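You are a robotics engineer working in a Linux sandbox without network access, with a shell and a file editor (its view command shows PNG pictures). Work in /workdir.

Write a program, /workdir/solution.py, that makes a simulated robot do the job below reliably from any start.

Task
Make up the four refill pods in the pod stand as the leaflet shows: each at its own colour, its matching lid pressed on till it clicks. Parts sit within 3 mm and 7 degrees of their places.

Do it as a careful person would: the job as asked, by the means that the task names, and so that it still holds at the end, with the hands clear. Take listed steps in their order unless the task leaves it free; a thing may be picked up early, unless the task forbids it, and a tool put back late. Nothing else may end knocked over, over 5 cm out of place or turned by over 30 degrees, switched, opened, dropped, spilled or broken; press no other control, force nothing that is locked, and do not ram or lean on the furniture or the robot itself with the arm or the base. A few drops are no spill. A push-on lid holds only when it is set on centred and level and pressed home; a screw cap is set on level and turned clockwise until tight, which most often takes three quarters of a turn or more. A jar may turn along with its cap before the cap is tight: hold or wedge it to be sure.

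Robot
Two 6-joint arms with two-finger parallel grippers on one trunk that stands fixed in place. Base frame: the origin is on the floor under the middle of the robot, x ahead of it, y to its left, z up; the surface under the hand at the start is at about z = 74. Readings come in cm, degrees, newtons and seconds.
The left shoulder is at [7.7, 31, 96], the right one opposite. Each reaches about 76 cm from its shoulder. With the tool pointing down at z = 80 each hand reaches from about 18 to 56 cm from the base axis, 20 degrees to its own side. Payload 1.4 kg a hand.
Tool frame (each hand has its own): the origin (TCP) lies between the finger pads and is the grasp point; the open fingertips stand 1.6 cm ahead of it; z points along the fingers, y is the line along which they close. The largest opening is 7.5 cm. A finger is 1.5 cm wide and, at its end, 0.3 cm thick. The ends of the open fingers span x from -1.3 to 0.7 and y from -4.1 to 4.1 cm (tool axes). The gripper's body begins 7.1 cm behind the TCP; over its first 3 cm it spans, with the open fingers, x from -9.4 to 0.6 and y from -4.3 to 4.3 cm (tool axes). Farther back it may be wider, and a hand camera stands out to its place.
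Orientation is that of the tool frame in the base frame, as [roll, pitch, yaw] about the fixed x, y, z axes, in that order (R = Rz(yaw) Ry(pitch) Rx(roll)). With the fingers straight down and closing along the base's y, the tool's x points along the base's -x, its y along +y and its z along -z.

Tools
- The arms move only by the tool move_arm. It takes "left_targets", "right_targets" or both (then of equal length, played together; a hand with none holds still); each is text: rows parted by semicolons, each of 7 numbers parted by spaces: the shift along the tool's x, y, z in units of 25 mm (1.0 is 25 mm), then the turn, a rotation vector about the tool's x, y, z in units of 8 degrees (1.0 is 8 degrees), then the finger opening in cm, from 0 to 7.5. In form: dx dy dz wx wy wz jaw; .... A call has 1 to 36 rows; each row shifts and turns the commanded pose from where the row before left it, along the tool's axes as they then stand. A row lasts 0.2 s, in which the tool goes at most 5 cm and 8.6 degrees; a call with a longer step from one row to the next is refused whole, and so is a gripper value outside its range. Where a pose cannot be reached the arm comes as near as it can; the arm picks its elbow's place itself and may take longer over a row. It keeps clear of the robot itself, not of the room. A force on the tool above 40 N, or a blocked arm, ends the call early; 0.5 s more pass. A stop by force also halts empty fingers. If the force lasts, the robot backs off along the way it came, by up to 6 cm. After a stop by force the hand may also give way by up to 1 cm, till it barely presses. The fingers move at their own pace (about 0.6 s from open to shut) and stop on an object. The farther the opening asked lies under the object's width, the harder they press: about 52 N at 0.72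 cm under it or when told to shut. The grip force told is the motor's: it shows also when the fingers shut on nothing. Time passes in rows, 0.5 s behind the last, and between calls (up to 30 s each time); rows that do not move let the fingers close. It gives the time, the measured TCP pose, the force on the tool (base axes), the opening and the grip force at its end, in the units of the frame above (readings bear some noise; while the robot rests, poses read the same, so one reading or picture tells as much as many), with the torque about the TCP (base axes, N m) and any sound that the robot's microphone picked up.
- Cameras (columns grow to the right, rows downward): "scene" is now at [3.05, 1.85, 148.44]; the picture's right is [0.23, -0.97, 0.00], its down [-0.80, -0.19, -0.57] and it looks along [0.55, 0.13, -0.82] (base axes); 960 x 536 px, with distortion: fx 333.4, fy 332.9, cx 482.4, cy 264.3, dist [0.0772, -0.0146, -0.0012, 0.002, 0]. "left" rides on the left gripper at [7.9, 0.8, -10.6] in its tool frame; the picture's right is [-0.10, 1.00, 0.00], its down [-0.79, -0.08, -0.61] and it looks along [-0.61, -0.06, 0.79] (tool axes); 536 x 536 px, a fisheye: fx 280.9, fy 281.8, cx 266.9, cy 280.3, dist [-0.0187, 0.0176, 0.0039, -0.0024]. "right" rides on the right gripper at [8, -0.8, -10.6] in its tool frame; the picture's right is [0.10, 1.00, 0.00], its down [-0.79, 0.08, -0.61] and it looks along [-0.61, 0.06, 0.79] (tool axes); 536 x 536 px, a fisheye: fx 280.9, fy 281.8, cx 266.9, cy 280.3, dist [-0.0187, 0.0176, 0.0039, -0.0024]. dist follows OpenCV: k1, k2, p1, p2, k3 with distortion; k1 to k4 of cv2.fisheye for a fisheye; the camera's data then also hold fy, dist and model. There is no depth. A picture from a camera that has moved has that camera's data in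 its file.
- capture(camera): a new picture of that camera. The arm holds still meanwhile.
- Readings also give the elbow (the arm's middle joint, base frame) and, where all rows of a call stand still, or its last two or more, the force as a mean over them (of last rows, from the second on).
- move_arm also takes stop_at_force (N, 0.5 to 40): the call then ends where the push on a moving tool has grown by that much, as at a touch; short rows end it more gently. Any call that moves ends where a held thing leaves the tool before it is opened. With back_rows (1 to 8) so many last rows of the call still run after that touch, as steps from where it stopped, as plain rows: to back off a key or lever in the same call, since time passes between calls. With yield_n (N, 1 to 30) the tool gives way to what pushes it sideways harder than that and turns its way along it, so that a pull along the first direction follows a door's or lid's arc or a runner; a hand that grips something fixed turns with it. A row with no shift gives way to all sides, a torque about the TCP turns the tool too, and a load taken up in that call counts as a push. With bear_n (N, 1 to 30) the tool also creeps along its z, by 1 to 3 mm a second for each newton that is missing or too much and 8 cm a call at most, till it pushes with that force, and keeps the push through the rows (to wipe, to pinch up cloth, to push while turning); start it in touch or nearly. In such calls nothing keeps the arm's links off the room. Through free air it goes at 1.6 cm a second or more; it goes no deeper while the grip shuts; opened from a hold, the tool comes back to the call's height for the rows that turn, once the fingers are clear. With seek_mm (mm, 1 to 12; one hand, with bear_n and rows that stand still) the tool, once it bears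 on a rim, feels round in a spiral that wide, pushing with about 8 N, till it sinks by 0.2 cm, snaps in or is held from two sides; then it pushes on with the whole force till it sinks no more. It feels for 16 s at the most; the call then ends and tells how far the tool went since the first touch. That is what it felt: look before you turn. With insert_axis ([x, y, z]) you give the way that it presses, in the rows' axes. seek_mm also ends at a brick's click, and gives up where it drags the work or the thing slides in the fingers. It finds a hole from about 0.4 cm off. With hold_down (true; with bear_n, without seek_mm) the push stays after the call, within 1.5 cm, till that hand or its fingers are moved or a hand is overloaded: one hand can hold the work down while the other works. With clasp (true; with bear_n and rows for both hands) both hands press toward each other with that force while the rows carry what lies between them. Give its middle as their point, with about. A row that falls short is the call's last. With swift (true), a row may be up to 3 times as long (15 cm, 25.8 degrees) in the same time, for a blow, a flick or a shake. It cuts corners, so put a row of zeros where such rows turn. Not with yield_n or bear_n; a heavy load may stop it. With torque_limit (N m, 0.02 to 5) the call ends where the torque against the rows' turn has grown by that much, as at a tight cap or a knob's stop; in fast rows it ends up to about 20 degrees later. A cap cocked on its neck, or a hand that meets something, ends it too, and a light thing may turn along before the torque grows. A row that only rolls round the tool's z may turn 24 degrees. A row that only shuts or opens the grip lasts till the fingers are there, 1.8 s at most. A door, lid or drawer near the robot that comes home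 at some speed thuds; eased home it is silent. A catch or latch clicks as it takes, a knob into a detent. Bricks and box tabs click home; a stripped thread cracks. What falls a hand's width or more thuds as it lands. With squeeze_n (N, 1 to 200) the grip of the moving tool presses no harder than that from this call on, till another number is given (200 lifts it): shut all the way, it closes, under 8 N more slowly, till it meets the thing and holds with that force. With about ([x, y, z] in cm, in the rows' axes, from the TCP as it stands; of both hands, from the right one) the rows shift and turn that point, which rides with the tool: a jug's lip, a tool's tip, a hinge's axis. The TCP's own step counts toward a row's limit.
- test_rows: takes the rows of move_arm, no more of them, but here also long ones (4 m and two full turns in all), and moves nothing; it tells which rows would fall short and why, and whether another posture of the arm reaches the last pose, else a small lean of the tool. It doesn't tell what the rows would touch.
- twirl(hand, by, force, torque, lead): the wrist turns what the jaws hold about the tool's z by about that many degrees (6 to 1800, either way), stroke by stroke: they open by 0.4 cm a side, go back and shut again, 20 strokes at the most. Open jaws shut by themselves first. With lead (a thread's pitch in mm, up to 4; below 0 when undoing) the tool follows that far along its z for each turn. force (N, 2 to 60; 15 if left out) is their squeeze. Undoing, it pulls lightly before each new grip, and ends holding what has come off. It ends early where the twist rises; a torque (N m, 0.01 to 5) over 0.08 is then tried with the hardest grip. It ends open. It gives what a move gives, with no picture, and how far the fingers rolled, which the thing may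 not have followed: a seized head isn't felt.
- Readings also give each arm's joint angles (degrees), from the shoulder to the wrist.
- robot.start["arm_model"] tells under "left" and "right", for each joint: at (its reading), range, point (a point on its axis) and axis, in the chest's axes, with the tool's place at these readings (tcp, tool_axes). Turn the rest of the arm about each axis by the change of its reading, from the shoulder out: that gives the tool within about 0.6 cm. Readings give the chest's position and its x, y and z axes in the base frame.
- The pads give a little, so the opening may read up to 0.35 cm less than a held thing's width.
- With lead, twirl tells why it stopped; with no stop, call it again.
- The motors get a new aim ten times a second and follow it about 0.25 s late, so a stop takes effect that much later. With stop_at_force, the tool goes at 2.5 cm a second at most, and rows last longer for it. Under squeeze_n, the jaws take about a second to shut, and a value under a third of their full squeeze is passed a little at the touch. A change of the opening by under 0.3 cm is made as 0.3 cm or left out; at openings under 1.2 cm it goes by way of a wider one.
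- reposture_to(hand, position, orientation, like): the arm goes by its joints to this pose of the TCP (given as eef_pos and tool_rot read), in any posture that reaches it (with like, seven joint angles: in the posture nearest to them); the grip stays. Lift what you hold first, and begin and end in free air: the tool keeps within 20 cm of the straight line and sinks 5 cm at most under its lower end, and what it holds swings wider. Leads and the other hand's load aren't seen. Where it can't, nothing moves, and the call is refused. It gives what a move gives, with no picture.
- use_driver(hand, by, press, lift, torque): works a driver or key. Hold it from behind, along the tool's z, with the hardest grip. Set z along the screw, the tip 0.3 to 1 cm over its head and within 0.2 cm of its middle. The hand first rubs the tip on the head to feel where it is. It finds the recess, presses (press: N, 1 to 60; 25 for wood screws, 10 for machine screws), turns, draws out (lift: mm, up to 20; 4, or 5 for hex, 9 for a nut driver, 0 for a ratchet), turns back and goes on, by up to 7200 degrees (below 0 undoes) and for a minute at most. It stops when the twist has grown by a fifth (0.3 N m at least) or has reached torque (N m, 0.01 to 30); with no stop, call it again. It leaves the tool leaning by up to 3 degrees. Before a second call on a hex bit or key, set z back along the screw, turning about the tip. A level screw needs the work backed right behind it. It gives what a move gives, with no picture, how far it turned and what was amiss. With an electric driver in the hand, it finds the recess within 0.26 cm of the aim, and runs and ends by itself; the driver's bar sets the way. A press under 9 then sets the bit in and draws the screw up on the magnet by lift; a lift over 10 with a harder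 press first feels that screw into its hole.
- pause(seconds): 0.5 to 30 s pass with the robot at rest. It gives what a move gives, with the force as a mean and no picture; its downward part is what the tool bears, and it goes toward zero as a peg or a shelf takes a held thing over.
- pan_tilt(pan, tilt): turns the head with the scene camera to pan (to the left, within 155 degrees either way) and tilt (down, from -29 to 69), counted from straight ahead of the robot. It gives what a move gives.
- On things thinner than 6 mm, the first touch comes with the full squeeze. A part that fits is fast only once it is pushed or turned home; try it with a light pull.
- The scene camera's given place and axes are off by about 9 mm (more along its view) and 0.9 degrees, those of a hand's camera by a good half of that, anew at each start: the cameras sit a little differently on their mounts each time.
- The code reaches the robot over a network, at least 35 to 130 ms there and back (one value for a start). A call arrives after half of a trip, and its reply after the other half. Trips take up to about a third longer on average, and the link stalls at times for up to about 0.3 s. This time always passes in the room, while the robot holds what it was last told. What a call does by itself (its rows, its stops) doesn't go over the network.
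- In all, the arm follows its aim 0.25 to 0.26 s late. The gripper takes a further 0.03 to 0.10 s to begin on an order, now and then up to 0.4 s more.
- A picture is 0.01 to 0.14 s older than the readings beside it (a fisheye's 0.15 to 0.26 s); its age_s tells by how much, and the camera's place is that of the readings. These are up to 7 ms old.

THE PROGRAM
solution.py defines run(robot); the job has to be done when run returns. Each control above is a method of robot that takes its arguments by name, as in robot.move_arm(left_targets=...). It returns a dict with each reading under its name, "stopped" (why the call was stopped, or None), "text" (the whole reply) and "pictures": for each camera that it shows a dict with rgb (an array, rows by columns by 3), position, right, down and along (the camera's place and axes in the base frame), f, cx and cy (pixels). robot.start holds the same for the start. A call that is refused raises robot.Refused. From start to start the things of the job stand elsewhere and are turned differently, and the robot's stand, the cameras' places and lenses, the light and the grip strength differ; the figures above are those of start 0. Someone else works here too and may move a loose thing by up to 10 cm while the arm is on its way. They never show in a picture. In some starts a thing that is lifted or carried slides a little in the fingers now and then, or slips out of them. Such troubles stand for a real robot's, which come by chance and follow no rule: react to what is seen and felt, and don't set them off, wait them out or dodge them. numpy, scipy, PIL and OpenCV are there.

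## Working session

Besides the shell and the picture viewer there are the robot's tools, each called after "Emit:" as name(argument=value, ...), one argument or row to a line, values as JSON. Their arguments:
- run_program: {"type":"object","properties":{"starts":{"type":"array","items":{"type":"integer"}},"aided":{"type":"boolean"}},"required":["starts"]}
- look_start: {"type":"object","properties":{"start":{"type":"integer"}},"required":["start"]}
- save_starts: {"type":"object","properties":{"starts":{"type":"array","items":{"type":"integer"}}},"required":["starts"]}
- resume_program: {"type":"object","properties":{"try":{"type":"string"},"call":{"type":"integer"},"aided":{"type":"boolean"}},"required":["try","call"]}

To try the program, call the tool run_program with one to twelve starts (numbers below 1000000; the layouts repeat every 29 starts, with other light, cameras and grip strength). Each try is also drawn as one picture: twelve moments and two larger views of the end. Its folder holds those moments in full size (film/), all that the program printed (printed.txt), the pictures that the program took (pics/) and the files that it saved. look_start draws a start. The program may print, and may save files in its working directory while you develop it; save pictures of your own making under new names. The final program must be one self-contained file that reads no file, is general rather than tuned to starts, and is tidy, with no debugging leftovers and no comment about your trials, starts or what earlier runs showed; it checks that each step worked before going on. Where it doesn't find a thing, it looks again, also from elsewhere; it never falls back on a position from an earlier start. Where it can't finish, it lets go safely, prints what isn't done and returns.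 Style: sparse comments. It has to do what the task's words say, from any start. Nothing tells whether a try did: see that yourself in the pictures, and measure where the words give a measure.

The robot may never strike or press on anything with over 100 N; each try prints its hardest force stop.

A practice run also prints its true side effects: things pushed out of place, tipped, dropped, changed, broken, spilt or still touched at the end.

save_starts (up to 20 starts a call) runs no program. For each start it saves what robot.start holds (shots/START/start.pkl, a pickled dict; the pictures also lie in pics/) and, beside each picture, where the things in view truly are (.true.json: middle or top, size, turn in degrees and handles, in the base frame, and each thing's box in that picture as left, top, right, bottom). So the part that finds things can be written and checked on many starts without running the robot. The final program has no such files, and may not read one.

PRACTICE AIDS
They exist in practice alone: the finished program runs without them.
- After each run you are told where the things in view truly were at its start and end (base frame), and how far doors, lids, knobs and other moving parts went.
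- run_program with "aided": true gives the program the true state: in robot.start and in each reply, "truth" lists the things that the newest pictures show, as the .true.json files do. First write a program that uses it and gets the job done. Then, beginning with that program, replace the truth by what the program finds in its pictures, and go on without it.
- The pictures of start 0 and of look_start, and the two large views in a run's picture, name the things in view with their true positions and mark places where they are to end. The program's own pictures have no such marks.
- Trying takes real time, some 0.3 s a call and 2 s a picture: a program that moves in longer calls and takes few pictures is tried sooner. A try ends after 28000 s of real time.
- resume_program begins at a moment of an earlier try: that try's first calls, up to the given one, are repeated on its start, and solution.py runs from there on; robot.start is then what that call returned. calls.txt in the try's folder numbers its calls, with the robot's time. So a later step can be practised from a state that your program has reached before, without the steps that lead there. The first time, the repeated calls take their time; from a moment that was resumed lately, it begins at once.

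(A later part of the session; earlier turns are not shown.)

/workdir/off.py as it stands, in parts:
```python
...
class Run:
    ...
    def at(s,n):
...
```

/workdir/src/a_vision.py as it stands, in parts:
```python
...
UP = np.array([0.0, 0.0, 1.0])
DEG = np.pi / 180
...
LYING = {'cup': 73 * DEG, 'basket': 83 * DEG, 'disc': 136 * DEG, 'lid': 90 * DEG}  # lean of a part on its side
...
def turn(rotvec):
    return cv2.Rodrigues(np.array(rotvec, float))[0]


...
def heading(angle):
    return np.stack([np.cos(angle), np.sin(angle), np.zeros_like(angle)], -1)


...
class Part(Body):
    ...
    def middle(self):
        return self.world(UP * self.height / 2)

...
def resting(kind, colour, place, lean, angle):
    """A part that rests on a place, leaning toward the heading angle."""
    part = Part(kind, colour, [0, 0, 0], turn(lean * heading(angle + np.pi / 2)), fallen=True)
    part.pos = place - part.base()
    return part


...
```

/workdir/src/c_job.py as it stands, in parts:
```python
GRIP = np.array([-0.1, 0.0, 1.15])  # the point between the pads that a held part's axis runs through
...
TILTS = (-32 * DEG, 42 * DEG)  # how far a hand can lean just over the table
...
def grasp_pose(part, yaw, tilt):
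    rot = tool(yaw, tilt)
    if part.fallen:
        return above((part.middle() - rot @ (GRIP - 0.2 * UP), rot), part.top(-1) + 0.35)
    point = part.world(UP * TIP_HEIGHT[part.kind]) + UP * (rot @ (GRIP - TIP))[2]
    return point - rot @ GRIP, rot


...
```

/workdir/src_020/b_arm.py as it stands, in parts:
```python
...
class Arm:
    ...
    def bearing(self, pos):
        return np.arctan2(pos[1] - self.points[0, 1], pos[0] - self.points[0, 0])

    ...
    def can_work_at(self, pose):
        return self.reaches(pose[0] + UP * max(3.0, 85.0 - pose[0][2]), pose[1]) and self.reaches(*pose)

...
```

Emit:
run_program(
  starts=[36,42,51,30,31,33,34,35,37,38,39,40],
  aided=true,
)

```text
start 36: the program ran to its end; ended at 1062 s after 486 calls; force stops 0; side effects: none; picture: runs/021_start36/film.png
truly, at the start (base frame, cm): pod stand middle [46.5, 3.4, 75.8], turned 24.0 degrees; pod cup middle [54.7, 29.8, 76.1], turned -9.0 degrees; coffee basket middle [49.9, 45.2, 76.3], turned 1.0 degrees; spreader disc middle [49.1, -17.9, 75.0], turned -6.0 degrees; pod cup middle [50.5, 53.5, 76.1], turned -9.0 degrees; coffee basket middle [47.1, 31.0, 76.3], turned -9.0 degrees; spreader disc middle [48.5, -32.3, 75.0], turned 0.0 degrees; pod cup middle [48.3, 38.5, 76.1], turned -9.0 degrees; coffee basket middle [58.0, 52.4, 76.3], turned -9.0 degrees; spreader disc middle [56.1, -24.7, 75.0], turned 0.0 degrees; pod cup middle [56.9, 44.9, 76.1], turned -9.0 degrees; coffee basket middle [55.8, 37.4, 76.3], turned -9.0 degrees; spreader disc middle [56.1, -39.9, 75.0], turned 0.0 degrees; pod lid middle [48.5, -39.9, 75.6], turned 0.0 degrees; pod lid middle [56.1, -17.1, 75.6], turned 0.0 degrees; pod lid middle [48.5, -24.7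, 75.6], turned 0.0 degrees
truly, at the end (base frame, cm): pod stand middle [46.5, 3.4, 75.8], turned 24.0 degrees; pod cup middle [35.9, -1.4, 77.7], turned -56.0 degrees; pod cup middle [43.0, 1.8, 77.7], turned -71.0 degrees; coffee basket middle [43.0, 1.7, 78.2], turned -47.0 degrees; spreader disc middle [43.0, 1.6, 80.1], turned 43.0 degrees; pod cup middle [50.1, 5.1, 77.7], turned -46.0 degrees; coffee basket middle [55.8, 42.1, 76.1], turned 13.0 degrees; pod cup middle [57.2, 8.2, 77.7], turned -48.0 degrees; spreader disc middle [56.1, -39.9, 75.0], turned 0.0 degrees; pod lid middle [48.5, -39.9, 75.6], turned 0.0 degrees; pod lid middle [43.0, 1.8, 80.0], turned 26.0 degrees; pod lid middle [50.1, 5.1, 80.0], turned 58.0 degrees; pod lid middle [57.2, 8.2, 80.0], turned 78.0 degrees; pod lid tray middle [52.3, -28.5, 74.6], turned -90.0 degrees; pod tray middle [52.6, 41.7, 74.6], turned -99.0 degrees
Trouble: the basket slipped out of the hand
Trouble: the fallen basket cannot be taken
Trouble: the fallen basket cannot be taken
Trouble: the fallen basket cannot be taken
Trouble: the fallen basket cannot be taken
Trouble: the fallen basket cannot be taken
Trouble: the fallen basket cannot be taken
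Trouble: the fallen basket cannot be taken
Trouble: the fallen basket cannot be taken
Trouble: the fallen basket cannot be taken
red pod: not done: basket, disc, lid
yellow pod: made up, lid clicked
green pod: made up, lid clicked
blue pod: made up, lid clicked

start 42: the program ran to its end; ended at 786 s after 476 calls; force stops 0; side effects: none; picture: runs/021_start42/film.png
truly, at the start (base frame, cm): pod stand middle [45.4, 21.4, 75.8], turned -12.0 degrees; pod cup middle [53.8, 39.4, 76.1], turned 1.0 degrees; coffee basket middle [45.9, 54.4, 76.3], turned 1.0 degrees; spreader disc middle [43.5, -7.1, 75.0], turned 0.0 degrees; pod cup middle [45.8, 62.0, 76.1], turned 1.0 degrees; coffee basket middle [46.2, 39.2, 76.3], turned 1.0 degrees; spreader disc middle [43.5, -22.3, 75.0], turned 0.0 degrees; pod cup middle [46.1, 46.8, 76.1], turned 1.0 degrees; coffee basket middle [53.4, 62.2, 76.3], turned 1.0 degrees; spreader disc middle [49.1, -14.1, 75.0], turned -91.0 degrees; pod cup middle [53.5, 54.6, 76.1], turned 1.0 degrees; coffee basket middle [53.7, 47.0, 76.3], turned 1.0 degrees; spreader disc middle [51.1, -29.9, 75.0], turned 0.0 degrees; pod lid middle [43.5, -29.9, 75.6], turned 0.0 degrees; pod lid middle [51.1, -7.1, 75.6], turned 0.0 degrees; pod lid middle [43.5, -14.7, 75.6], turned 0.0 degrees
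truly, at the end (base frame, cm): pod stand middle [45.4, 21.4, 75.8], turned -12.0 degrees; pod cup middle [33.9, 23.8, 77.7], turned -24.0 degrees; pod cup middle [41.5, 22.2, 77.7], turned -52.0 degrees; pod cup middle [49.3, 20.6, 77.7], turned -34.0 degrees; pod cup middle [56.9, 19.0, 77.7], turned -36.0 degrees; pod lid middle [33.9, 23.8, 80.0], turned 86.0 degrees; pod lid middle [41.5, 22.2, 80.0], turned 59.0 degrees; pod lid middle [49.3, 20.6, 80.0], turned 65.0 degrees; pod lid middle [56.9, 19.0, 80.0], turned 75.0 degrees; pod lid tray middle [47.3, -18.5, 74.6], turned -90.0 degrees; pod tray middle [49.8, 50.7, 74.6], turned -89.0 degrees
red pod: made up, lid clicked
yellow pod: made up, lid clicked
green pod: made up, lid clicked
blue pod: made up, lid clicked

start 51: the program ran to its end; ended at 761 s after 443 calls; force stops 0; side effects: none; picture: runs/021_start51/film.png
truly, at the start (base frame, cm): pod stand middle [46.6, 9.9, 75.8], turned -157.0 degrees; pod cup middle [51.1, 34.3, 76.1], turned -2.0 degrees; coffee basket middle [45.7, 49.5, 76.3], turned 129.0 degrees; spreader disc middle [43.5, -12.1, 75.0], turned 0.0 degrees; pod cup middle [44.3, 57.4, 76.1], turned -2.0 degrees; coffee basket middle [43.5, 34.6, 76.3], turned -2.0 degrees; spreader disc middle [43.5, -27.3, 75.0], turned 0.0 degrees; pod cup middle [43.8, 42.2, 76.1], turned -2.0 degrees; coffee basket middle [51.9, 57.1, 76.3], turned -2.0 degrees; spreader disc middle [52.0, -20.8, 75.0], turned 122.0 degrees; pod cup middle [53.1, 51.1, 76.1], turned 79.0 degrees; coffee basket middle [51.4, 41.9, 76.3], turned -2.0 degrees; spreader disc middle [51.1, -34.9, 75.0], turned 0.0 degrees; pod lid middle [43.5, -34.9, 75.6], turned 0.0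 degrees; pod lid middle [51.1, -12.1, 75.6], turned 0.0 degrees; pod lid middle [43.5, -19.7, 75.6], turned 0.0 degrees
truly, at the end (base frame, cm): pod stand middle [46.6, 9.9, 75.8], turned -157.0 degrees; pod cup middle [57.4, 14.5, 77.7], turned -23.0 degrees; pod cup middle [50.2, 11.5, 77.7], turned -62.0 degrees; coffee basket middle [35.9, 5.4, 78.2], turned -51.0 degrees; spreader disc middle [35.9, 5.4, 80.1], turned 44.0 degrees; pod cup middle [43.1, 8.4, 77.7], turned -48.0 degrees; pod cup middle [35.9, 5.3, 77.7], turned 14.0 degrees; coffee basket middle [43.1, 8.4, 78.2], turned -42.0 degrees; spreader disc middle [43.2, 8.3, 80.1], turned 69.0 degrees; pod lid middle [57.4, 14.5, 80.0], turned 86.0 degrees; pod lid middle [50.2, 11.5, 80.1], turned 52.0 degrees; pod lid middle [43.1, 8.4, 80.0], turned 0.0 degrees; pod lid middle [35.9, 5.3, 80.0], turned 47.0 degrees; pod tray middle [47.7, 45.8, 74.6], turned -92.0 degrees; pod lid tray middle [47.3, -23.5, 74.6], turned -90.0 degrees
Trouble: a basket has left its place
Trouble: the disc did not go in
red pod: made up, lid clicked
yellow pod: made up, lid clicked
green pod: made up, lid clicked
blue pod: made up, lid clicked

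start 30: the program ran to its end; ended at 739 s after 447 calls; force stops 0; side effects: none; picture: runs/021_start30/film.png
truly, at the start (base frame, cm): pod stand middle [48.7, 20.0, 75.8], turned -76.0 degrees; pod cup middle [54.0, 45.7, 76.1], turned 0.0 degrees; coffee basket middle [46.3, 60.9, 76.3], turned 0.0 degrees; spreader disc middle [43.5, -2.1, 75.0], turned 0.0 degrees; pod cup middle [46.3, 68.5, 76.1], turned 0.0 degrees; coffee basket middle [46.4, 45.7, 76.3], turned 0.0 degrees; spreader disc middle [43.5, -17.3, 75.0], turned 0.0 degrees; pod cup middle [46.4, 53.3, 76.1], turned 0.0 degrees; coffee basket middle [53.9, 68.5, 76.3], turned 0.0 degrees; spreader disc middle [51.1, -9.7, 75.0], turned 0.0 degrees; pod cup middle [53.9, 60.9, 76.1], turned 0.0 degrees; coffee basket middle [54.0, 53.3, 76.3], turned 0.0 degrees; spreader disc middle [51.1, -24.9, 75.0], turned 0.0 degrees; pod lid middle [43.5, -24.9, 75.6], turned 0.0 degrees; pod lid middle [51.1, -2.1, 75.6], turned 0.0 degrees; pod lid middle [43.5, -9.7, 75.6], turned 0.0 degrees
truly, at the end (base frame, cm): pod stand middle [48.7, 20.0, 75.8], turned -76.0 degrees; pod cup middle [45.9, 31.3, 77.7], turned -17.0 degrees; pod cup middle [47.8, 23.7, 77.7], turned -51.0 degrees; pod cup middle [49.7, 16.2, 77.7], turned -47.0 degrees; pod cup middle [51.6, 8.6, 77.7], turned -55.0 degrees; pod lid middle [45.9, 31.3, 80.0], turned 92.0 degrees; pod lid middle [47.8, 23.7, 80.0], turned 58.0 degrees; pod lid middle [49.7, 16.2, 80.0], turned 29.0 degrees; pod lid middle [51.6, 8.6, 80.0], turned 59.0 degrees; pod lid tray middle [47.3, -13.5, 74.6], turned -90.0 degrees; pod tray middle [50.1, 57.1, 74.6], turned -90.0 degrees
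red pod: made up, lid clicked
yellow pod: made up, lid clicked
green pod: made up, lid clicked
blue pod: made up, lid clicked

start 31: the program ran to its end; ended at 668 s after 405 calls; force stops 0; side effects: none; picture: runs/021_start31/film.png
truly, at the start (base frame, cm): pod stand middle [42.2, 15.7, 75.8], turned 98.0 degrees; pod cup middle [51.4, 40.0, 76.1], turned -2.0 degrees; coffee basket middle [42.9, 55.2, 76.3], turned -14.0 degrees; spreader disc middle [44.2, -6.8, 75.0], turned 174.0 degrees; pod cup middle [44.6, 63.0, 76.1], turned -2.0 degrees; coffee basket middle [43.8, 40.3, 76.3], turned -2.0 degrees; spreader disc middle [43.8, -22.2, 75.0], turned 3.0 degrees; pod cup middle [44.1, 47.9, 76.1], turned -2.0 degrees; coffee basket middle [52.2, 62.8, 76.3], turned -2.0 degrees; spreader disc middle [51.0, -14.2, 75.0], turned 3.0 degrees; pod cup middle [51.9, 55.2, 76.1], turned -2.0 degrees; coffee basket middle [51.7, 47.6, 76.3], turned -2.0 degrees; spreader disc middle [51.8, -29.4, 75.0], turned 3.0 degrees; pod lid middle [44.2, -29.8, 75.6], turned 3.0 degrees; pod lid middle [50.6, -6.6, 75.6], turned 3.0 degrees; pod lid middle [43.4, -14.6, 75.6], turned 3.0 degrees
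truly, at the end (base frame, cm): pod stand middle [42.2, 15.7, 75.8], turned 98.0 degrees; pod cup middle [43.8, 4.1, 77.7], turned -50.0 degrees; pod cup middle [42.8, 11.8, 77.7], turned -68.0 degrees; pod cup middle [41.6, 19.6, 77.7], turned -45.0 degrees; pod cup middle [40.4, 27.4, 77.7], turned -37.0 degrees; pod lid middle [43.8, 4.1, 80.0], turned 47.0 degrees; pod lid middle [42.8, 11.8, 80.0], turned 24.0 degrees; pod lid middle [41.6, 19.6, 80.0], turned 63.0 degrees; pod lid middle [40.4, 27.4, 80.0], turned 86.0 degrees; pod tray middle [48.0, 51.5, 74.6], turned -92.0 degrees; pod lid tray middle [47.4, -18.2, 74.6], turned -87.0 degrees
Trouble: a basket has left its place
red pod: made up, lid clicked
yellow pod: made up, lid clicked
green pod: made up, lid clicked
blue pod: made up, lid clicked

start 33: the program ran to its end; ended at 706 s after 428 calls; force stops 0; side effects: none; picture: runs/021_start33/film.png
truly, at the start (base frame, cm): pod stand middle [43.4, 10.1, 75.8], turned -154.0 degrees; pod cup middle [52.8, 31.3, 76.1], turned -2.0 degrees; coffee basket middle [45.8, 48.3, 76.3], turned -79.0 degrees; spreader disc middle [43.5, -12.1, 75.0], turned 0.0 degrees; pod cup middle [45.9, 54.3, 76.1], turned -2.0 degrees; coffee basket middle [45.2, 31.5, 76.3], turned -2.0 degrees; spreader disc middle [43.5, -27.3, 75.0], turned 0.0 degrees; pod cup middle [45.4, 39.1, 76.1], turned -2.0 degrees; coffee basket middle [53.5, 54.1, 76.3], turned -2.0 degrees; spreader disc middle [51.1, -19.7, 75.0], turned 0.0 degrees; pod cup middle [53.2, 46.5, 76.1], turned -2.0 degrees; coffee basket middle [53.0, 38.9, 76.3], turned -2.0 degrees; spreader disc middle [51.1, -34.9, 75.0], turned 0.0 degrees; pod lid middle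 [43.5, -34.9, 75.6], turned 0.0 degrees; pod lid middle [51.1, -12.1, 75.6], turned 0.0 degrees; pod lid middle [43.5, -19.7, 75.6], turned 0.0 degrees
truly, at the end (base frame, cm): pod stand middle [43.4, 10.1, 75.8], turned -154.0 degrees; pod cup middle [54.0, 15.3, 77.7], turned -19.0 degrees; coffee basket middle [39.9, 8.5, 78.2], turned -136.0 degrees; pod cup middle [46.9, 11.8, 77.7], turned -73.0 degrees; coffee basket middle [33.0, 5.0, 78.2], turned -47.0 degrees; spreader disc middle [33.0, 4.9, 80.1], turned 17.0 degrees; pod cup middle [39.9, 8.4, 77.7], turned -46.0 degrees; pod cup middle [33.0, 4.9, 77.7], turned -64.0 degrees; spreader disc middle [40.0, 8.5, 80.1], turned 24.0 degrees; pod lid middle [54.0, 15.3, 80.1], turned 84.0 degrees; pod lid middle [46.9, 11.8, 80.0], turned 51.0 degrees; pod lid middle [39.9, 8.4, 80.0], turned 3.0 degrees; pod lid middle [33.0, 4.9, 80.0], turned 19.0 degrees; pod tray middle [49.3, 42.8, 74.6], turned -92.0 degrees; pod lid tray middle [47.3, -23.5, 74.6], turned -90.0 degrees
Trouble: a disc has left its place
Trouble: the disc did not go in
Trouble: the disc did not go in
red pod: made up, lid clicked
yellow pod: made up, lid clicked
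green pod: made up, lid clicked
blue pod: made up, lid clicked

start 34: the program ran to its end; ended at 792 s after 472 calls; force stops 0; side effects: none; picture: runs/021_start34/film.png
truly, at the start (base frame, cm): pod stand middle [45.4, 17.4, 75.8], turned 137.0 degrees; pod cup middle [50.1, 37.3, 76.1], turned 1.0 degrees; coffee basket middle [42.3, 52.4, 76.3], turned 1.0 degrees; spreader disc middle [43.5, -7.1, 75.0], turned 0.0 degrees; pod cup middle [42.2, 60.0, 76.1], turned 1.0 degrees; coffee basket middle [42.5, 37.2, 76.3], turned 1.0 degrees; spreader disc middle [43.5, -22.3, 75.0], turned 0.0 degrees; pod cup middle [42.4, 44.8, 76.1], turned 1.0 degrees; coffee basket middle [49.8, 60.1, 76.3], turned 1.0 degrees; spreader disc middle [51.1, -14.7, 75.0], turned 0.0 degrees; pod cup middle [49.9, 52.5, 76.1], turned 1.0 degrees; coffee basket middle [50.0, 44.9, 76.3], turned 1.0 degrees; spreader disc middle [51.1, -29.9, 75.0], turned 0.0 degrees; pod lid middle [43.5, -29.9, 75.6], turned 0.0 degrees; pod lid middle [51.1, -7.1, 75.6], turned 0.0 degrees; pod lid middle [43.5, -14.7, 75.6], turned 0.0 degrees
truly, at the end (base frame, cm): pod stand middle [45.4, 17.4, 75.8], turned 137.0 degrees; pod cup middle [54.0, 9.5, 77.7], turned -33.0 degrees; pod cup middle [48.3, 14.8, 77.7], turned -58.0 degrees; pod cup middle [42.5, 20.0, 77.7], turned -36.0 degrees; pod cup middle [36.8, 25.3, 77.7], turned -33.0 degrees; pod lid middle [54.0, 9.5, 80.0], turned 73.0 degrees; pod lid middle [48.3, 14.8, 80.0], turned 50.0 degrees; pod lid middle [42.5, 20.0, 80.0], turned 58.0 degrees; pod lid middle [36.8, 25.3, 80.0], turned 78.0 degrees; pod tray middle [46.2, 48.6, 74.6], turned -89.0 degrees; pod lid tray middle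 [47.3, -18.5, 74.6], turned -90.0 degrees
Trouble: a basket has left its place
red pod: made up, lid clicked
yellow pod: made up, lid clicked
green pod: made up, lid clicked
blue pod: made up, lid clicked

start 35: the program ran to its end; ended at 678 s after 400 calls; force stops 0; side effects: none; picture: runs/021_start35/film.png
truly, at the start (base frame, cm): pod stand middle [41.6, 22.3, 75.8], turned 11.0 degrees; pod cup middle [51.4, 44.5, 76.1], turned 2.0 degrees; coffee basket middle [43.2, 59.3, 76.3], turned 2.0 degrees; spreader disc middle [43.6, 3.1, 74.6], turned 152.0 degrees; pod cup middle [42.9, 66.9, 76.1], turned 2.0 degrees; coffee basket middle [43.8, 44.1, 76.3], turned 2.0 degrees; spreader disc middle [43.6, -18.6, 75.0], turned 1.0 degrees; pod cup middle [43.5, 51.7, 76.1], turned 2.0 degrees; coffee basket middle [50.5, 67.2, 76.3], turned 2.0 degrees; spreader disc middle [51.0, -10.9, 75.0], turned 1.0 degrees; pod cup middle [50.8, 59.6, 76.1], turned 2.0 degrees; coffee basket middle [50.4, 50.9, 76.3], turned -80.0 degrees; spreader disc middle [51.4, -26.1, 75.0], turned 1.0 degrees; pod lid middle [43.8, -26.2, 75.6], turned 1.0 degrees; pod lid middle [50.9, -3.3, 75.6], turned 1.0 degrees; pod lid middle [43.4, -11.0, 75.6], turned 1.0 degrees
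truly, at the end (base frame, cm): pod stand middle [41.6, 22.3, 75.8], turned 11.0 degrees; pod cup middle [30.1, 20.1, 77.7], turned -40.0 degrees; pod cup middle [37.8, 21.6, 77.7], turned -59.0 degrees; pod cup middle [45.5, 23.0, 77.7], turned -36.0 degrees; pod cup middle [53.1, 24.5, 77.7], turned -51.0 degrees; pod lid middle [30.1, 20.1, 80.0], turned 70.0 degrees; pod lid middle [37.8, 21.6, 80.0], turned 23.0 degrees; pod lid middle [45.5, 23.0, 80.0], turned 40.0 degrees; pod lid middle [53.1, 24.5, 80.0], turned 79.0 degrees; pod tray middle [47.1, 55.7, 74.6], turned -88.0 degrees; pod lid tray middle [47.3, -14.7, 74.6], turned -89.0 degrees
Trouble: a cup has left its place
red pod: made up, lid clicked
yellow pod: made up, lid clicked
green pod: made up, lid clicked
blue pod: made up, lid clicked

start 37: the program ran to its end; ended at 959 s after 505 calls; force stops 0; side effects: none; picture: runs/021_start37/film.png
truly, at the start (base frame, cm): pod stand middle [48.8, 9.9, 75.8], turned 53.0 degrees; pod cup middle [55.9, 33.0, 76.1], turned 6.0 degrees; coffee basket middle [46.8, 47.3, 76.3], turned 6.0 degrees; spreader disc middle [48.5, -12.1, 75.0], turned 0.0 degrees; pod cup middle [46.0, 54.9, 76.1], turned 6.0 degrees; coffee basket middle [48.4, 32.2, 76.3], turned 6.0 degrees; spreader disc middle [48.5, -27.3, 75.0], turned 0.0 degrees; pod cup middle [47.6, 39.8, 76.1], turned 6.0 degrees; coffee basket middle [53.5, 55.7, 76.3], turned 6.0 degrees; spreader disc middle [56.1, -19.7, 75.0], turned 0.0 degrees; pod cup middle [54.3, 48.1, 76.1], turned 6.0 degrees; coffee basket middle [53.5, 40.0, 76.3], turned -1.0 degrees; spreader disc middle [56.1, -34.9, 75.0], turned 0.0 degrees; pod lid middle [48.5, -34.9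, 75.6], turned 0.0 degrees; pod lid middle [56.1, -12.1, 75.6], turned 0.0 degrees; pod lid middle [48.5, -19.7, 75.6], turned 0.0 degrees
truly, at the end (base frame, cm): pod stand middle [48.8, 9.9, 75.8], turned 53.0 degrees; pod cup middle [41.8, 0.7, 77.7], turned -37.0 degrees; coffee basket middle [41.7, 0.7, 78.2], turned 112.0 degrees; pod cup middle [46.5, 6.8, 77.7], turned -69.0 degrees; coffee basket middle [46.5, 6.9, 78.2], turned -26.0 degrees; spreader disc middle [41.7, 0.7, 80.1], turned 37.0 degrees; pod cup middle [51.1, 13.0, 77.7], turned -28.0 degrees; pod cup middle [55.9, 19.2, 77.7], turned -26.0 degrees; spreader disc middle [46.5, 6.9, 80.1], turned 76.0 degrees; pod lid middle [41.8, 0.7, 80.0], turned 50.0 degrees; pod lid middle [46.5, 6.8, 80.0], turned 23.0 degrees; pod lid middle [51.1, 13.0, 80.0], turned 66.0 degrees; pod lid middle [55.9, 19.2, 80.0], turned 72.0 degrees; pod tray middle [50.9, 43.9, 74.6], turned -84.0 degrees; pod lid tray middle [52.3, -23.5, 74.6], turned -90.0 degrees
Trouble: the basket slipped out of the hand
Trouble: a basket has left its place
Trouble: the disc did not go in
red pod: made up, lid clicked
yellow pod: made up, lid clicked
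green pod: made up, lid clicked
blue pod: made up, lid clicked

start 38: the program ran to its end; ended at 698 s after 418 calls; force stops 0; side effects: none; picture: runs/021_start38/film.png
truly, at the start (base frame, cm): pod stand middle [41.9, 13.8, 75.8], turned -19.0 degrees; pod cup middle [54.2, 40.4, 76.1], turned 1.0 degrees; coffee basket middle [46.3, 55.4, 76.3], turned 1.0 degrees; spreader disc middle [45.9, -7.4, 75.0], turned -5.0 degrees; pod cup middle [46.2, 63.0, 76.1], turned 1.0 degrees; coffee basket middle [46.6, 40.2, 76.3], turned 1.0 degrees; spreader disc middle [44.5, -22.6, 75.0], turned -5.0 degrees; pod cup middle [46.4, 47.8, 76.1], turned 1.0 degrees; coffee basket middle [53.8, 63.2, 76.3], turned 1.0 degrees; spreader disc middle [52.8, -15.7, 75.0], turned -5.0 degrees; pod cup middle [53.9, 55.6, 76.1], turned 1.0 degrees; coffee basket middle [53.6, 49.1, 76.3], turned 84.0 degrees; spreader disc middle [51.4, -30.8, 75.0], turned -5.0 degrees; pod lid middle [43.9, -30.1, 75.6], turned -5.0 degrees; pod lid middle [53.5, -8.1, 75.6], turned -5.0 degrees; pod lid middle [45.7, -13.2, 75.6], turned 83.0 degrees
truly, at the end (base frame, cm): pod stand middle [41.9, 13.8, 75.8], turned -19.0 degrees; pod cup middle [30.9, 17.5, 77.7], turned -40.0 degrees; coffee basket middle [38.3, 15.1, 78.2], turned -60.0 degrees; pod cup middle [38.3, 15.1, 77.7], turned -64.0 degrees; coffee basket middle [30.9, 17.5, 78.2], turned -40.0 degrees; spreader disc middle [38.2, 15.0, 80.1], turned 60.0 degrees; pod cup middle [45.7, 12.5, 77.7], turned -42.0 degrees; pod cup middle [53.0, 10.1, 77.7], turned -66.0 degrees; spreader disc middle [30.8, 17.4, 80.1], turned 26.0 degrees; pod lid middle [30.9, 17.5, 80.0], turned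 27.0 degrees; pod lid middle [38.3, 15.1, 80.0], turned 24.0 degrees; pod lid middle [45.7, 12.5, 80.0], turned 134.0 degrees; pod lid middle [53.0, 10.1, 80.0], turned 63.0 degrees; pod lid tray middle [48.7, -19.1, 74.6], turned -95.0 degrees; pod tray middle [50.2, 51.7, 74.6], turned -89.0 degrees
Trouble: the disc did not go in
red pod: made up, lid clicked
yellow pod: made up, lid clicked
green pod: made up, lid clicked
blue pod: made up, lid clicked

start 39: the program ran to its end; ended at 743 s after 437 calls; force stops 0; side effects: none; picture: runs/021_start39/film.png
truly, at the start (base frame, cm): pod stand middle [48.8, 9.7, 75.8], turned -44.0 degrees; pod cup middle [53.2, 31.9, 76.1], turned 1.0 degrees; coffee basket middle [46.5, 47.7, 76.3], turned 120.0 degrees; spreader disc middle [43.5, -12.1, 75.0], turned 0.0 degrees; pod cup middle [45.0, 54.5, 76.1], turned 1.0 degrees; coffee basket middle [45.6, 31.7, 76.3], turned 1.0 degrees; spreader disc middle [43.5, -27.3, 75.0], turned 0.0 degrees; pod cup middle [45.4, 39.3, 76.1], turned 1.0 degrees; coffee basket middle [52.6, 54.7, 76.3], turned 1.0 degrees; spreader disc middle [51.3, -17.9, 75.0], turned 68.0 degrees; pod cup middle [52.8, 47.1, 76.1], turned 1.0 degrees; coffee basket middle [53.0, 39.5, 76.3], turned 1.0 degrees; spreader disc middle [51.1, -34.9, 75.0], turned 0.0 degrees; pod lid middle [43.5, -34.9, 75.6], turned 0.0 degrees; pod lid middle [51.1, -12.1, 75.6], turned 0.0 degrees; pod lid middle [43.5, -19.7, 75.6], turned 0.0 degrees
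truly, at the end (base frame, cm): pod stand middle [48.8, 9.7, 75.8], turned -44.0 degrees; pod cup middle [40.4, 17.7, 77.7], turned -22.0 degrees; pod cup middle [46.1, 12.3, 77.7], turned -55.0 degrees; pod cup middle [51.7, 6.9, 77.7], turned -40.0 degrees; pod cup middle [57.2, 1.5, 77.7], turned -48.0 degrees; pod lid middle [40.4, 17.7, 80.1], turned 86.0 degrees; pod lid middle [46.1, 12.3, 80.1], turned 55.0 degrees; pod lid middle [51.7, 6.9, 80.0], turned 57.0 degrees; pod lid middle [57.2, 1.5, 80.0], turned 28.0 degrees; pod tray middle [49.1, 43.2, 74.6], turned -89.0 degrees; pod lid tray middle [47.3, -23.5, 74.6], turned -90.0 degrees
red pod: made up, lid clicked
yellow pod: made up, lid clicked
green pod: made up, lid clicked
blue pod: made up, lid clicked

start 40: the program ran to its end; ended at 744 s after 449 calls; force stops 0; side effects: none; picture: runs/021_start40/film.png
truly, at the start (base frame, cm): pod stand middle [43.0, 20.0, 75.8], turned 170.0 degrees; pod cup middle [53.9, 42.3, 76.1], turned -2.0 degrees; coffee basket middle [46.9, 57.8, 76.3], turned -2.0 degrees; spreader disc middle [41.7, -2.4, 75.0], turned -175.0 degrees; pod cup middle [47.2, 65.4, 76.1], turned -2.0 degrees; coffee basket middle [46.3, 42.6, 76.3], turned -2.0 degrees; spreader disc middle [43.5, -17.3, 75.0], turned 0.0 degrees; pod cup middle [46.6, 50.2, 76.1], turned -2.0 degrees; coffee basket middle [54.8, 65.1, 76.3], turned -2.0 degrees; spreader disc middle [49.8, -10.7, 75.0], turned 59.0 degrees; pod cup middle [54.5, 57.5, 76.1], turned -2.0 degrees; coffee basket middle [54.2, 49.9, 76.3], turned -2.0 degrees; spreader disc middle [51.1, -24.9, 75.0], turned 0.0 degrees; pod lid middle [43.5, -24.9, 75.6], turned 0.0 degrees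; pod lid middle [51.1, -2.1, 75.6], turned 0.0 degrees; pod lid middle [43.5, -9.7, 75.6], turned 0.0 degrees
truly, at the end (base frame, cm): pod stand middle [43.0, 20.0, 75.8], turned 170.0 degrees; pod cup middle [54.5, 18.0, 77.7], turned -30.0 degrees; pod cup middle [46.9, 19.3, 77.7], turned -57.0 degrees; pod cup middle [39.2, 20.7, 77.7], turned -44.0 degrees; pod cup middle [31.4, 22.0, 77.7], turned -50.0 degrees; pod lid middle [54.5, 18.0, 80.0], turned 77.0 degrees; pod lid middle [46.9, 19.3, 80.0], turned 50.0 degrees; pod lid middle [39.2, 20.7, 80.0], turned 55.0 degrees; pod lid middle [31.4, 22.0, 80.0], turned 65.0 degrees; pod lid tray middle [47.3, -13.5, 74.6], turned -90.0 degrees; pod tray middle [50.6, 53.9, 74.6], turned -92.0 degrees
red pod: made up, lid clicked
yellow pod: made up, lid clicked
green pod: made up, lid clicked
blue pod: made up, lid clicked
```

```bash
cd /workdir && cp -r src src_021 && grep -E "fallen|TROUBLE|stopped|heard" runs/021_start36/debug.txt | head -30; grep -n -B12 -A6 "slipped" runs/021_start36/debug.txt | cut -c1-260 | head -60; echo; for s in 33 37 38 51; do echo == $s; grep -B9 "did not go in" runs/021_start$s/debug.txt | cut -c1-220; done
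```

```text
   #96 ['stopped in row 8 (left hand): the held thing left the tool; the commanded pose is now the measured one']
#97 TROUBLE the basket slipped out of the hand
#103 fallen basket [55.2  42.43 76.02] lean 83.0 head -75.0 m 8.6 TRUE [55.5, 42.0] [73.5, 78.7] tilt 83
#106 fallen basket [55.39 42.56 76.02] lean 83.0 head -75.0 m 8.72 TRUE [55.5, 42.0] [73.5, 78.7] tilt 83
#109 fallen basket [55.13 42.09 76.02] lean 83.0 head -75.0 m 8.81 TRUE [55.5, 42.0] [73.5, 78.7] tilt 83
#109 TROUBLE the fallen basket cannot be taken
#179 fallen basket [55.43 42.31 76.02] lean 83.0 head -75.0 m 9.18 TRUE [55.8, 42.1] [73.7, 78.5] tilt 83
#182 fallen basket [55.49 42.51 76.02] lean 83.0 head -75.0 m 12.0 TRUE [55.8, 42.1] [73.7, 78.5] tilt 83
#185 fallen basket [55.23 42.23 76.02] lean 83.0 head -75.0 m 9.17 TRUE [55.8, 42.1] [73.7, 78.5] tilt 83
#185 TROUBLE the fallen basket cannot be taken
#191 fallen basket [55.51 42.32 76.02] lean 83.0 head -75.0 m 8.63 TRUE [55.8, 42.1] [73.7, 78.5] tilt 83
#194 fallen basket [55.57 42.65 76.02] lean 83.0 head -75.0 m 11.33 TRUE [55.8, 42.1] [73.7, 78.5] tilt 83
#197 fallen basket [55.24 42.31 76.02] lean 83.0 head -75.0 m 8.96 TRUE [55.8, 42.1] [73.7, 78.5] tilt 83
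#197 TROUBLE the fallen basket cannot be taken
#203 fallen basket [55.45 42.32 76.02] lean 83.0 head -75.0 m 9.16 TRUE [55.8, 42.1] [73.7, 78.5] tilt 83
#206 fallen basket [55.51 42.52 76.02] lean 83.0 head -75.0 m 11.31 TRUE [55.8, 42.1] [73.7, 78.5] tilt 83
#209 fallen basket [55.31 42.18 76.02] lean 83.0 head -75.0 m 8.64 TRUE [55.8, 42.1] [73.7, 78.5] tilt 83
#209 TROUBLE the fallen basket cannot be taken
#215 fallen basket [55.45 42.32 76.02] lean 83.0 head -75.0 m 9.02 TRUE [55.8, 42.1] [73.7, 78.5] tilt 83
#218 fallen basket [55.51 42.65 76.02] lean 83.0 head -75.0 m 11.09 TRUE [55.8, 42.1] [73.7, 78.5] tilt 83
#221 fallen basket [55.24 42.18 76.02] lean 83.0 head -75.0 m 8.49 TRUE [55.8, 42.1] [73.7, 78.5] tilt 83
#221 TROUBLE the fallen basket cannot be taken
#227 fallen basket [55.58 42.32 76.02] lean 83.0 head -75.0 m 8.95 TRUE [55.8, 42.1] [73.7, 78.5] tilt 83
#230 fallen basket [55.57 42.52 76.02] lean 83.0 head -75.0 m 10.88 TRUE [55.8, 42.1] [73.7, 78.5] tilt 83
#233 fallen basket [55.37 42.24 76.02] lean 83.0 head -75.0 m 8.98 TRUE [55.8, 42.1] [73.7, 78.5] tilt 83
#233 TROUBLE the fallen basket cannot be taken
#239 fallen basket [55.51 42.45 76.02] lean 83.0 head -75.0 m 9.07 TRUE [55.8, 42.1] [73.7, 78.5] tilt 83
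#242 fallen basket [55.5  42.51 76.02] lean 83.0 head -75.0 m 11.05 TRUE [55.8, 42.1] [73.7, 78.5] tilt 83
#245 fallen basket [55.17 42.17 76.02] lean 83.0 head -75.0 m 8.88 TRUE [55.8, 42.1] [73.7, 78.5] tilt 83
#245 TROUBLE the fallen basket cannot be taken
57-#83 settle [ 0.04 -0.02  0.09] F [-0.4 -0.6 -0.2] w 4.84
58-#84 settle [-0.07  0.08  0.09] F [ 0.4 -0.9  0.5] w 4.84
59-#85 settle [-0.01 -0.09 -0.01] F [-0.9  0.3  0.8] w 4.84
60-#89 stand [46.58  3.27 74.01] 25.51 m 0.95 62 moved [ 0.    0.01 -0.14] [ 0.12 -0.02  0.04]
61-#89 pod red cup [36.01 -1.67 76.09] lean [ 0.23 -0.25] m 0.94 87 moved [-0.02  0.02  0.04] TRUE [35.9, -1.4] [76.0, 79.5] tilt 0
62-
63-#89 PLAN left basket [57.66 52.68 74.4 ] -> blue tilt 24.0 swing 0.0
64-#92 parts left moved [0. 0. 0.] [-0.   -0.04  0.01] | basket 49.9 45.4 74.47 m1.00; basket 57.8 52.7 74.43 m1.00
65-#93 settle [-0.01  0.03 -0.13] F [ 0.7 -0.1  0.7] w 5.03
66-#94 settle [-0.06 -0.03  0.05] F [-0.2 -0.1  0.8] w 5.03
67-#95 grip 3.63
68-   #96 ['stopped in row 8 (left hand): the held thing left the tool; the commanded pose is now the measured one']
69:#97 TROUBLE the basket slipped out of the hand
70-#100 parts left moved [ 0. -0. -0.] [-0.02  0.01 -0.  ] | basket 47.1 31.1 74.60 m1.00; basket 49.5 45.2 74.79 m1.00; basket 55.6 37.6 74.32 m1.00
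71-#103 parts left moved [ 0.01  0.   -0.  ] [ 0.03 -0.04  0.  ] | basket 55.5 37.8 74.42 m1.00; basket 49.5 45.5 74.55 m0.95
72-#103 fallen basket [55.2  42.43 76.02] lean 83.0 head -75.0 m 8.6 TRUE [55.5, 42.0] [73.5, 78.7] tilt 83
73-#106 parts left moved [ 0.    0.01 -0.  ] [-0.03 -0.02 -0.  ] | basket 49.7 45.3 74.77 m1.00
74-#106 fallen basket [55.39 42.56 76.02] lean 83.0 head -75.0 m 8.72 TRUE [55.5, 42.0] [73.5, 78.7] tilt 83
75-#109 parts left moved [ 0. -0. -0.] [-0.01 -0.   -0.  ] | basket 55.6 37.5 74.45 m1.00; basket 49.6 45.2 74.64 m0.98

== 33
#233 PLAN right disc [ 51.4  -34.34  74.33] -> green tilt 12.0 swing 0.0
#237 parts right moved [0.03 0.04 0.02] [ 0.04 -0.12  0.01] | disc 43.1 -27.4 74.35 m0.93; blue lid 50.6 -27.4 74.43 m0.91; disc 50.9 -34.9 74.29 m0.76; red lid 43.2 -35.0 74.50 m0.70
#238 settle [ 0.01 -0.21  0.04] F [ 0.6 -0.2  0.4] w 2.55
#240 settle [-0.01  0.02 -0.05] F [1.6 0.2 1.7] w 2.55
#241 grip 1.09
#244 stand [43.49 10.34 74.01] -152.41 m 0.86 60 moved [ 0.26 -0.24 -0.46] [-0.26 -0.57  0.34]
#244 held disc [40.41  8.2  80.74] lean [-0.42  0.43] m 1.0 44 moved [-0.01 -0.    0.07] TRUE [40.2, 8.0] [80.7, 82.0] tilt 1
#247 settle [-0.01 -0.02 -0.08] F [-0.1  0.1 -0.2] w 1.09
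#249 settle [-0.08 -0.16  0.37] F [-1.1 -1.5  7.4] w 1.09
#250 TROUBLE the disc did not go in
--
#269 settle [-0.09 -0.06 -0.18] F [-0.1 -0.2  0.6] w 2.58
#270 settle [-0.11  0.01  0.06] F [-0.9  0.   2.9] w 2.58
#271 grip 1.09
#274 stand [43.37 10.46 74.02] -152.78 m 0.91 25 moved [ 0.01 -0.05 -0.19] [-0.07 -0.04  0.02]
#274 held disc [32.99  5.41 81.06] lean [-0.35 -0.41] m 0.89 38 moved [-0.02 -0.01  0.04] TRUE [32.9, 5.2] [81.0, 82.3] tilt 1
#277 stand [43.52 10.52 74.01] -152.65 m 0.9 68 moved [-0.04 -0.   -0.12] [-0.1  -0.22 -0.05]
#277 held disc [34.91  7.61 84.14] lean [-0.38 -0.24] m 0.87 38 moved [-0.    0.01  0.01] TRUE [34.7, 7.4] [84.2, 85.4] tilt 1
#283 settle [0.02 0.04 0.05] F [-0.5 -0.4  0.8] w 1.09
#284 settle [ 0.04 -0.03  0.44] F [ 0.6  0.9 10.3] w 1.09
#285 TROUBLE the disc did not go in
== 37
#249 PLAN left disc [30.  2. 74.] -> blue tilt 12.0 swing 0.0
#253 parts left moved [ 0.01 -0.02 -0.02] [ 0.01 -0.03  0.01] | disc 30.3 1.2 74.03 m0.96
#254 settle [-0.03  0.01  0.01] F [-0.5  2.1  1.1] w 2.48
#255 settle [ 0.06  0.   -0.  ] F [-0.4  0.2  0.9] w 2.48
#256 grip 1.07
#259 stand [48.94 10.35 73.99] 55.05 m 0.94 56 moved [-0.05  0.01  0.09] [ 0.05  0.11 -0.05]
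#259 held disc [55.31 20.08 81.5 ] lean [-0.54 -0.14] m 0.89 45 moved [-0.02  0.01  0.02] TRUE [55.4, 19.4] [81.5, 82.8] tilt 1
#265 settle [ 0.02 -0.03  0.03] F [ 1.3 -0.1  0.3] w 1.07
#266 settle [-0.22  0.09  0.43] F [ 3.4 -0.7  7.1] w 1.07
#267 TROUBLE the disc did not go in
== 38
#251 parts right moved [-0.   -0.05  0.06] [-0.13 -0.02  0.14] | disc 51.5 -31.1 74.24 m0.77; blue lid 52.4 -23.6 74.46 m0.90
#252 settle [ 0.01 -0.01  0.  ] F [ 0.5 -0.6  0.7] w 2.55
#253 settle [-0.05 -0.01  0.02] F [-0.8  0.3  1.9] w 2.55
#254 grip 1.07
#257 stand [42.42 13.64 74.01] -19.91 m 0.77 145 moved [ 0.52 -0.12 -0.39] [-0.94 -1.04  1.89]
#257 held disc [32.03 17.4  80.65] lean [-0.56  0.59] m 0.78 50 moved [-0.01  0.01  0.06] TRUE [31.4, 17.3] [80.5, 81.8] tilt 1
#257 held disc [31.71 17.27 80.1 ] lean [-0.15 -3.26] m 0.3 61 moved [-0.33 -0.16 -0.5 ] TRUE [31.4, 17.3] [80.5, 81.8] tilt 1
#259 settle [ 0.   -0.01 -0.11] F [-0.5 -0.9  0.2] w 1.07
#260 settle [-0.   -0.02  0.58] F [1.4 0.1 7.3] w 1.07
#261 TROUBLE the disc did not go in
== 51
#238 settle [-0.05  0.01  0.09] F [-0.2  0.1  0.6] w 2.49
#239 settle [-0.02 -0.04 -0.03] F [-1.2 -0.3  1.4] w 2.49
#240 grip 1.08
#243 stand [46.2   9.76 74.01] -157.7 m 0.67 53 moved [-0.57 -0.15 -0.35] [ 0.14 -0.87  0.65]
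#243 held disc [41.89  7.77 80.79] lean [-1.06  0.06] m 0.93 45 moved [0.   0.01 0.06] TRUE [42.2, 8.1] [80.7, 82.0] tilt 1
#246 stand [46.3   9.59 74.01] -158.77 m 0.94 50 moved [-0.06  0.12 -0.18] [-0.15 -0.34  0.37]
#246 held disc [42.58  8.43 80.91] lean [0.29 0.27] m 0.89 45 moved [-0.01 -0.01  0.02] TRUE [42.9, 8.7] [80.9, 82.2] tilt 1
#249 settle [-0.03 -0.01 -0.07] F [1.7 1.3 1.3] w 1.08
#250 settle [-0.11 -0.17  0.44] F [1.2 1.2 5.8] w 1.08
#251 TROUBLE the disc did not go in
```

```bash
cd /workdir && export OMP_NUM_THREADS=1 OPENBLAS_NUM_THREADS=1 && grep -l "slipped out" runs/*/debug.txt | xargs -n1 dirname | tr '\n' ' '; echo; grep -h -B4 "slipped out" runs/*/debug.txt | grep -E "stopped in|TROUBLE"| cut -c1-120; cat > tmp/t60.py <<'E'
from off import *
r=Run('021_start36'); job,arm=r.at(185)
print('limits',np.round(arm.limits/DEG))
for x in (50,54,58,62):
  for head in (-75,-45,0,45,105,135,180):
    part=resting('basket',None,np.array([x,42.3,74.4]),LYING['basket'],head*DEG)
    b=arm.bearing(part.pos); ax=part.rot[:,2]
    sw=(np.arctan2(ax[1],ax[0])-b)%np.pi
    out=[]
    for s in (sw,sw-np.pi):
        if abs(s)>110*DEG: continue
        for roll in (0,12,24,36):
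            ok=''
            for tilt in np.linspace(*TILTS,11):
                p,R=grasp_pose(part,b+s,tilt)
                sign=np.sign(np.cross(ax,-UP)@heading(b))
                R2=turn(ax*roll*DEG*sign)@R
                pose=(part.middle()-R2@(GRIP-0.2*UP),R2)
                ok+='x' if arm.can_work_at(pose) else '.'
            out.append('%4d/%2d %s'%(s/DEG,roll,ok))
    print(x,'%4d'%head,' '.join(out))
E
PYTHONPATH=. timeout 500 python tmp/t60.py
```

```text
runs/011_start2 runs/011_start8 runs/013_start27 runs/020_start36 runs/020_start45 runs/021_start36 runs/021_start37 
   #82 ['stopped in row 6 (left hand): the held thing left the tool; the commanded pose is now the measured one']
#83 TROUBLE the basket slipped out of the hand
   #156 ['stopped in row 8 (left hand): the held thing left the tool; the commanded pose is now the measured one']
#157 TROUBLE the disc slipped out of the hand
   #137 ['stopped in row 6 (left hand): the held thing left the tool; the commanded pose is now the measured one']
#138 TROUBLE the basket slipped out of the hand
   #57 ['stopped in row 23 (left hand): the held thing left the tool; the commanded pose is now the measured one']
#58 TROUBLE the yellow cup slipped out of the hand
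   #387 ['stopped in row 6 (left hand): the held thing left the tool; the commanded pose is now the measured one']
#388 TROUBLE the red lid slipped out of the hand
   #96 ['stopped in row 8 (left hand): the held thing left the tool; the commanded pose is now the measured one']
#97 TROUBLE the basket slipped out of the hand
   #133 ['stopped in row 7 (left hand): the held thing left the tool; the commanded pose is now the measured one']
#134 TROUBLE the basket slipped out of the handTraceback (most recent call last):
  File "/workdir/tmp/t60.py", line 1, in <module>
    from off import *
  File "/workdir/off.py", line 2, in <module>
    import sys,os,pickle,glob,cv2,numpy as np
ModuleNotFoundError: No module named 'cv2'
```

```bash
cd /workdir && export OMP_NUM_THREADS=1 OPENBLAS_NUM_THREADS=1 && echo $PYTHONPATH; timeout 550 python - < tmp/t60.py; for d in 011_start2 011_start8 013_start27 020_start36 020_start45 021_start36 021_start37; do grep -c PLAN runs/$d/debug.txt; done
```

```text
limits [[-148.  -88.    2.  -88.    2. -118.]
 [ 173.  118.  175.   88.  178.  118.]]
50  -75   86/ 0 xxxxxxxxxxx   86/12 xxxxxxxxxxx   86/24 xxxxxxxxxxx   86/36 xxxxxxxxxx.  -93/ 0 xxxxxxxxxxx  -93/12 xxxxxxxxxxx  -93/24 xxxxxxxxxxx  -93/36 xxxxxxxxxxx
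50  -45  -62/ 0 ....xxxxxxx  -62/12 ..xxxxxxxxx  -62/24 .xxxxxxxxxx  -62/36 xxxxxxxxxxx
50    0  -16/ 0 .....xxxxxx  -16/12 ....xxxxxxx  -16/24 ....xxxxxxx  -16/36 ....xxxxxxx
50   45   30/ 0 .....xxxxxx   30/12 ....xxxxxxx   30/24 ...xxxxxxxx   30/36 ...xxxxxxxx
50  105   91/ 0 xxxxxxxxxxx   91/12 xxxxxxxxxxx   91/24 xxxxxxxxxxx   91/36 xxxxxxxxxxx  -88/ 0 xxxxxxxxxxx  -88/12 xxxxxxxxxxx  -88/24 xxxxxxxxxxx  -88/36 xxxxxxxxxxx
50  135  -58/ 0 ....xxxxxxx  -58/12 .xxxxxxxxxx  -58/24 xxxxxxxxxxx  -58/36 xxxxxxxxxxx
50  180  -15/ 0 .....xxxxxx  -15/12 ....xxxxxxx  -15/24 ....xxxxxxx  -15/36 ....xxxxxxx
54  -75   88/ 0 ..xxxxxx...   88/12 xxxxxxxxxxx   88/24 xxxxxxxxxxx   88/36 xxxxxxxxxx.  -91/ 0 ...xxxxxx..  -91/12 xxxxxxxxxxx  -91/24 xxxxxxxxxxx  -91/36 xxxxxxxxxxx
54  -45  -61/ 0 ......xxxxx  -61/12 ...xxxxxxxx  -61/24 ..xxxxxxxxx  -61/36 .xxxxxxxxxx
54    0  -14/ 0 ......xxxxx  -14/12 .....xxxxxx  -14/24 .....xxxxxx  -14/36 .....xxxxxx
54   45   31/ 0 ......xxxxx   31/12 .....xxxxxx   31/24 ....xxxxxxx   31/36 ....xxxxxxx
54  105   92/ 0 ..xxxxxx...   92/12 xxxxxxxxxxx   92/24 xxxxxxxxxxx   92/36 xxxxxxxxxxx  -87/ 0 ...xxxxxx..  -87/12 xxxxxxxxxxx  -87/24 xxxxxxxxxxx  -87/36 xxxxxxxxxxx
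54  135  -57/ 0 ......xxxxx  -57/12 ...xxxxxxxx  -57/24 .xxxxxxxxxx  -57/36 xxxxxxxxxxx
54  180  -13/ 0 ......xxxxx  -13/12 .....xxxxxx  -13/24 .....xxxxxx  -13/36 .....xxxxxx
58  -75   89/ 0 ...........   89/12 xxxxxxxxxx.   89/24 xxxxxxxxxxx   89/36 xxxxxxxxxx.  -90/ 0 ...........  -90/12 ..xxxxxxxxx  -90/24 xxxxxxxxxxx  -90/36 xxxxxxxxxxx
58  -45  -60/ 0 ........xxx  -60/12 .....xxxxxx  -60/24 ....xxxxxxx  -60/36 ..xxxxxxxxx
58    0  -13/ 0 .......xxxx  -13/12 .......xxxx  -13/24 ......xxxxx  -13/36 ......xxxxx
58   45   32/ 0 .......xxxx   32/12 ......xxxxx   32/24 .....xxxxxx   32/36 .....xxxxxx
58  105   93/ 0 ...........   93/12 xxxxxxxxxxx   93/24 xxxxxxxxxxx   93/36 xxxxxxxxxxx  -86/ 0 ...........  -86/12 .xxxxxxxxxx  -86/24 xxxxxxxxxxx  -86/36 xxxxxxxxxxx
58  135  -56/ 0 ........xxx  -56/12 .....xxxxxx  -56/24 ...xxxxxxxx  -56/36 ..xxxxxxxxx
58  180  -12/ 0 .......xxxx  -12/12 .......xxxx  -12/24 ......xxxxx  -12/36 ......xxxxx
62  -75   90/ 0 ...........   90/12 ...........   90/24 xxxxxxxxxxx   90/36 xxxxxxxxxx.  -89/ 0 ...........  -89/12 ...........  -89/24 ..xxxxxxxxx  -89/36 xxxxxxxxxxx
62  -45  -59/ 0 ..........x  -59/12 .......xxxx  -59/24 .....xxxxxx  -59/36 ....xxxxxxx
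62    0  -12/ 0 ........xxx  -12/12 ........xxx  -12/24 ........xxx  -12/36 .......xxxx
62   45   33/ 0 ........xxx   33/12 .......xxxx   33/24 .......xxxx   33/36 ......xxxxx
62  105   94/ 0 ...........   94/12 ...........   94/24 xxxxxxxxxxx   94/36 xxxxxxxxxxx  -85/ 0 ...........  -85/12 ...........  -85/24 xxxxxxxxxxx  -85/36 xxxxxxxxxxx
62  135  -55/ 0 ..........x  -55/12 .......xxxx  -55/24 .....xxxxxx  -55/36 ...xxxxxxxx
62  180  -12/ 0 ........xxx  -12/12 ........xxx  -12/24 .......xxxx  -12/36 .......xxxx
16
21
20
17
24
18
25
```

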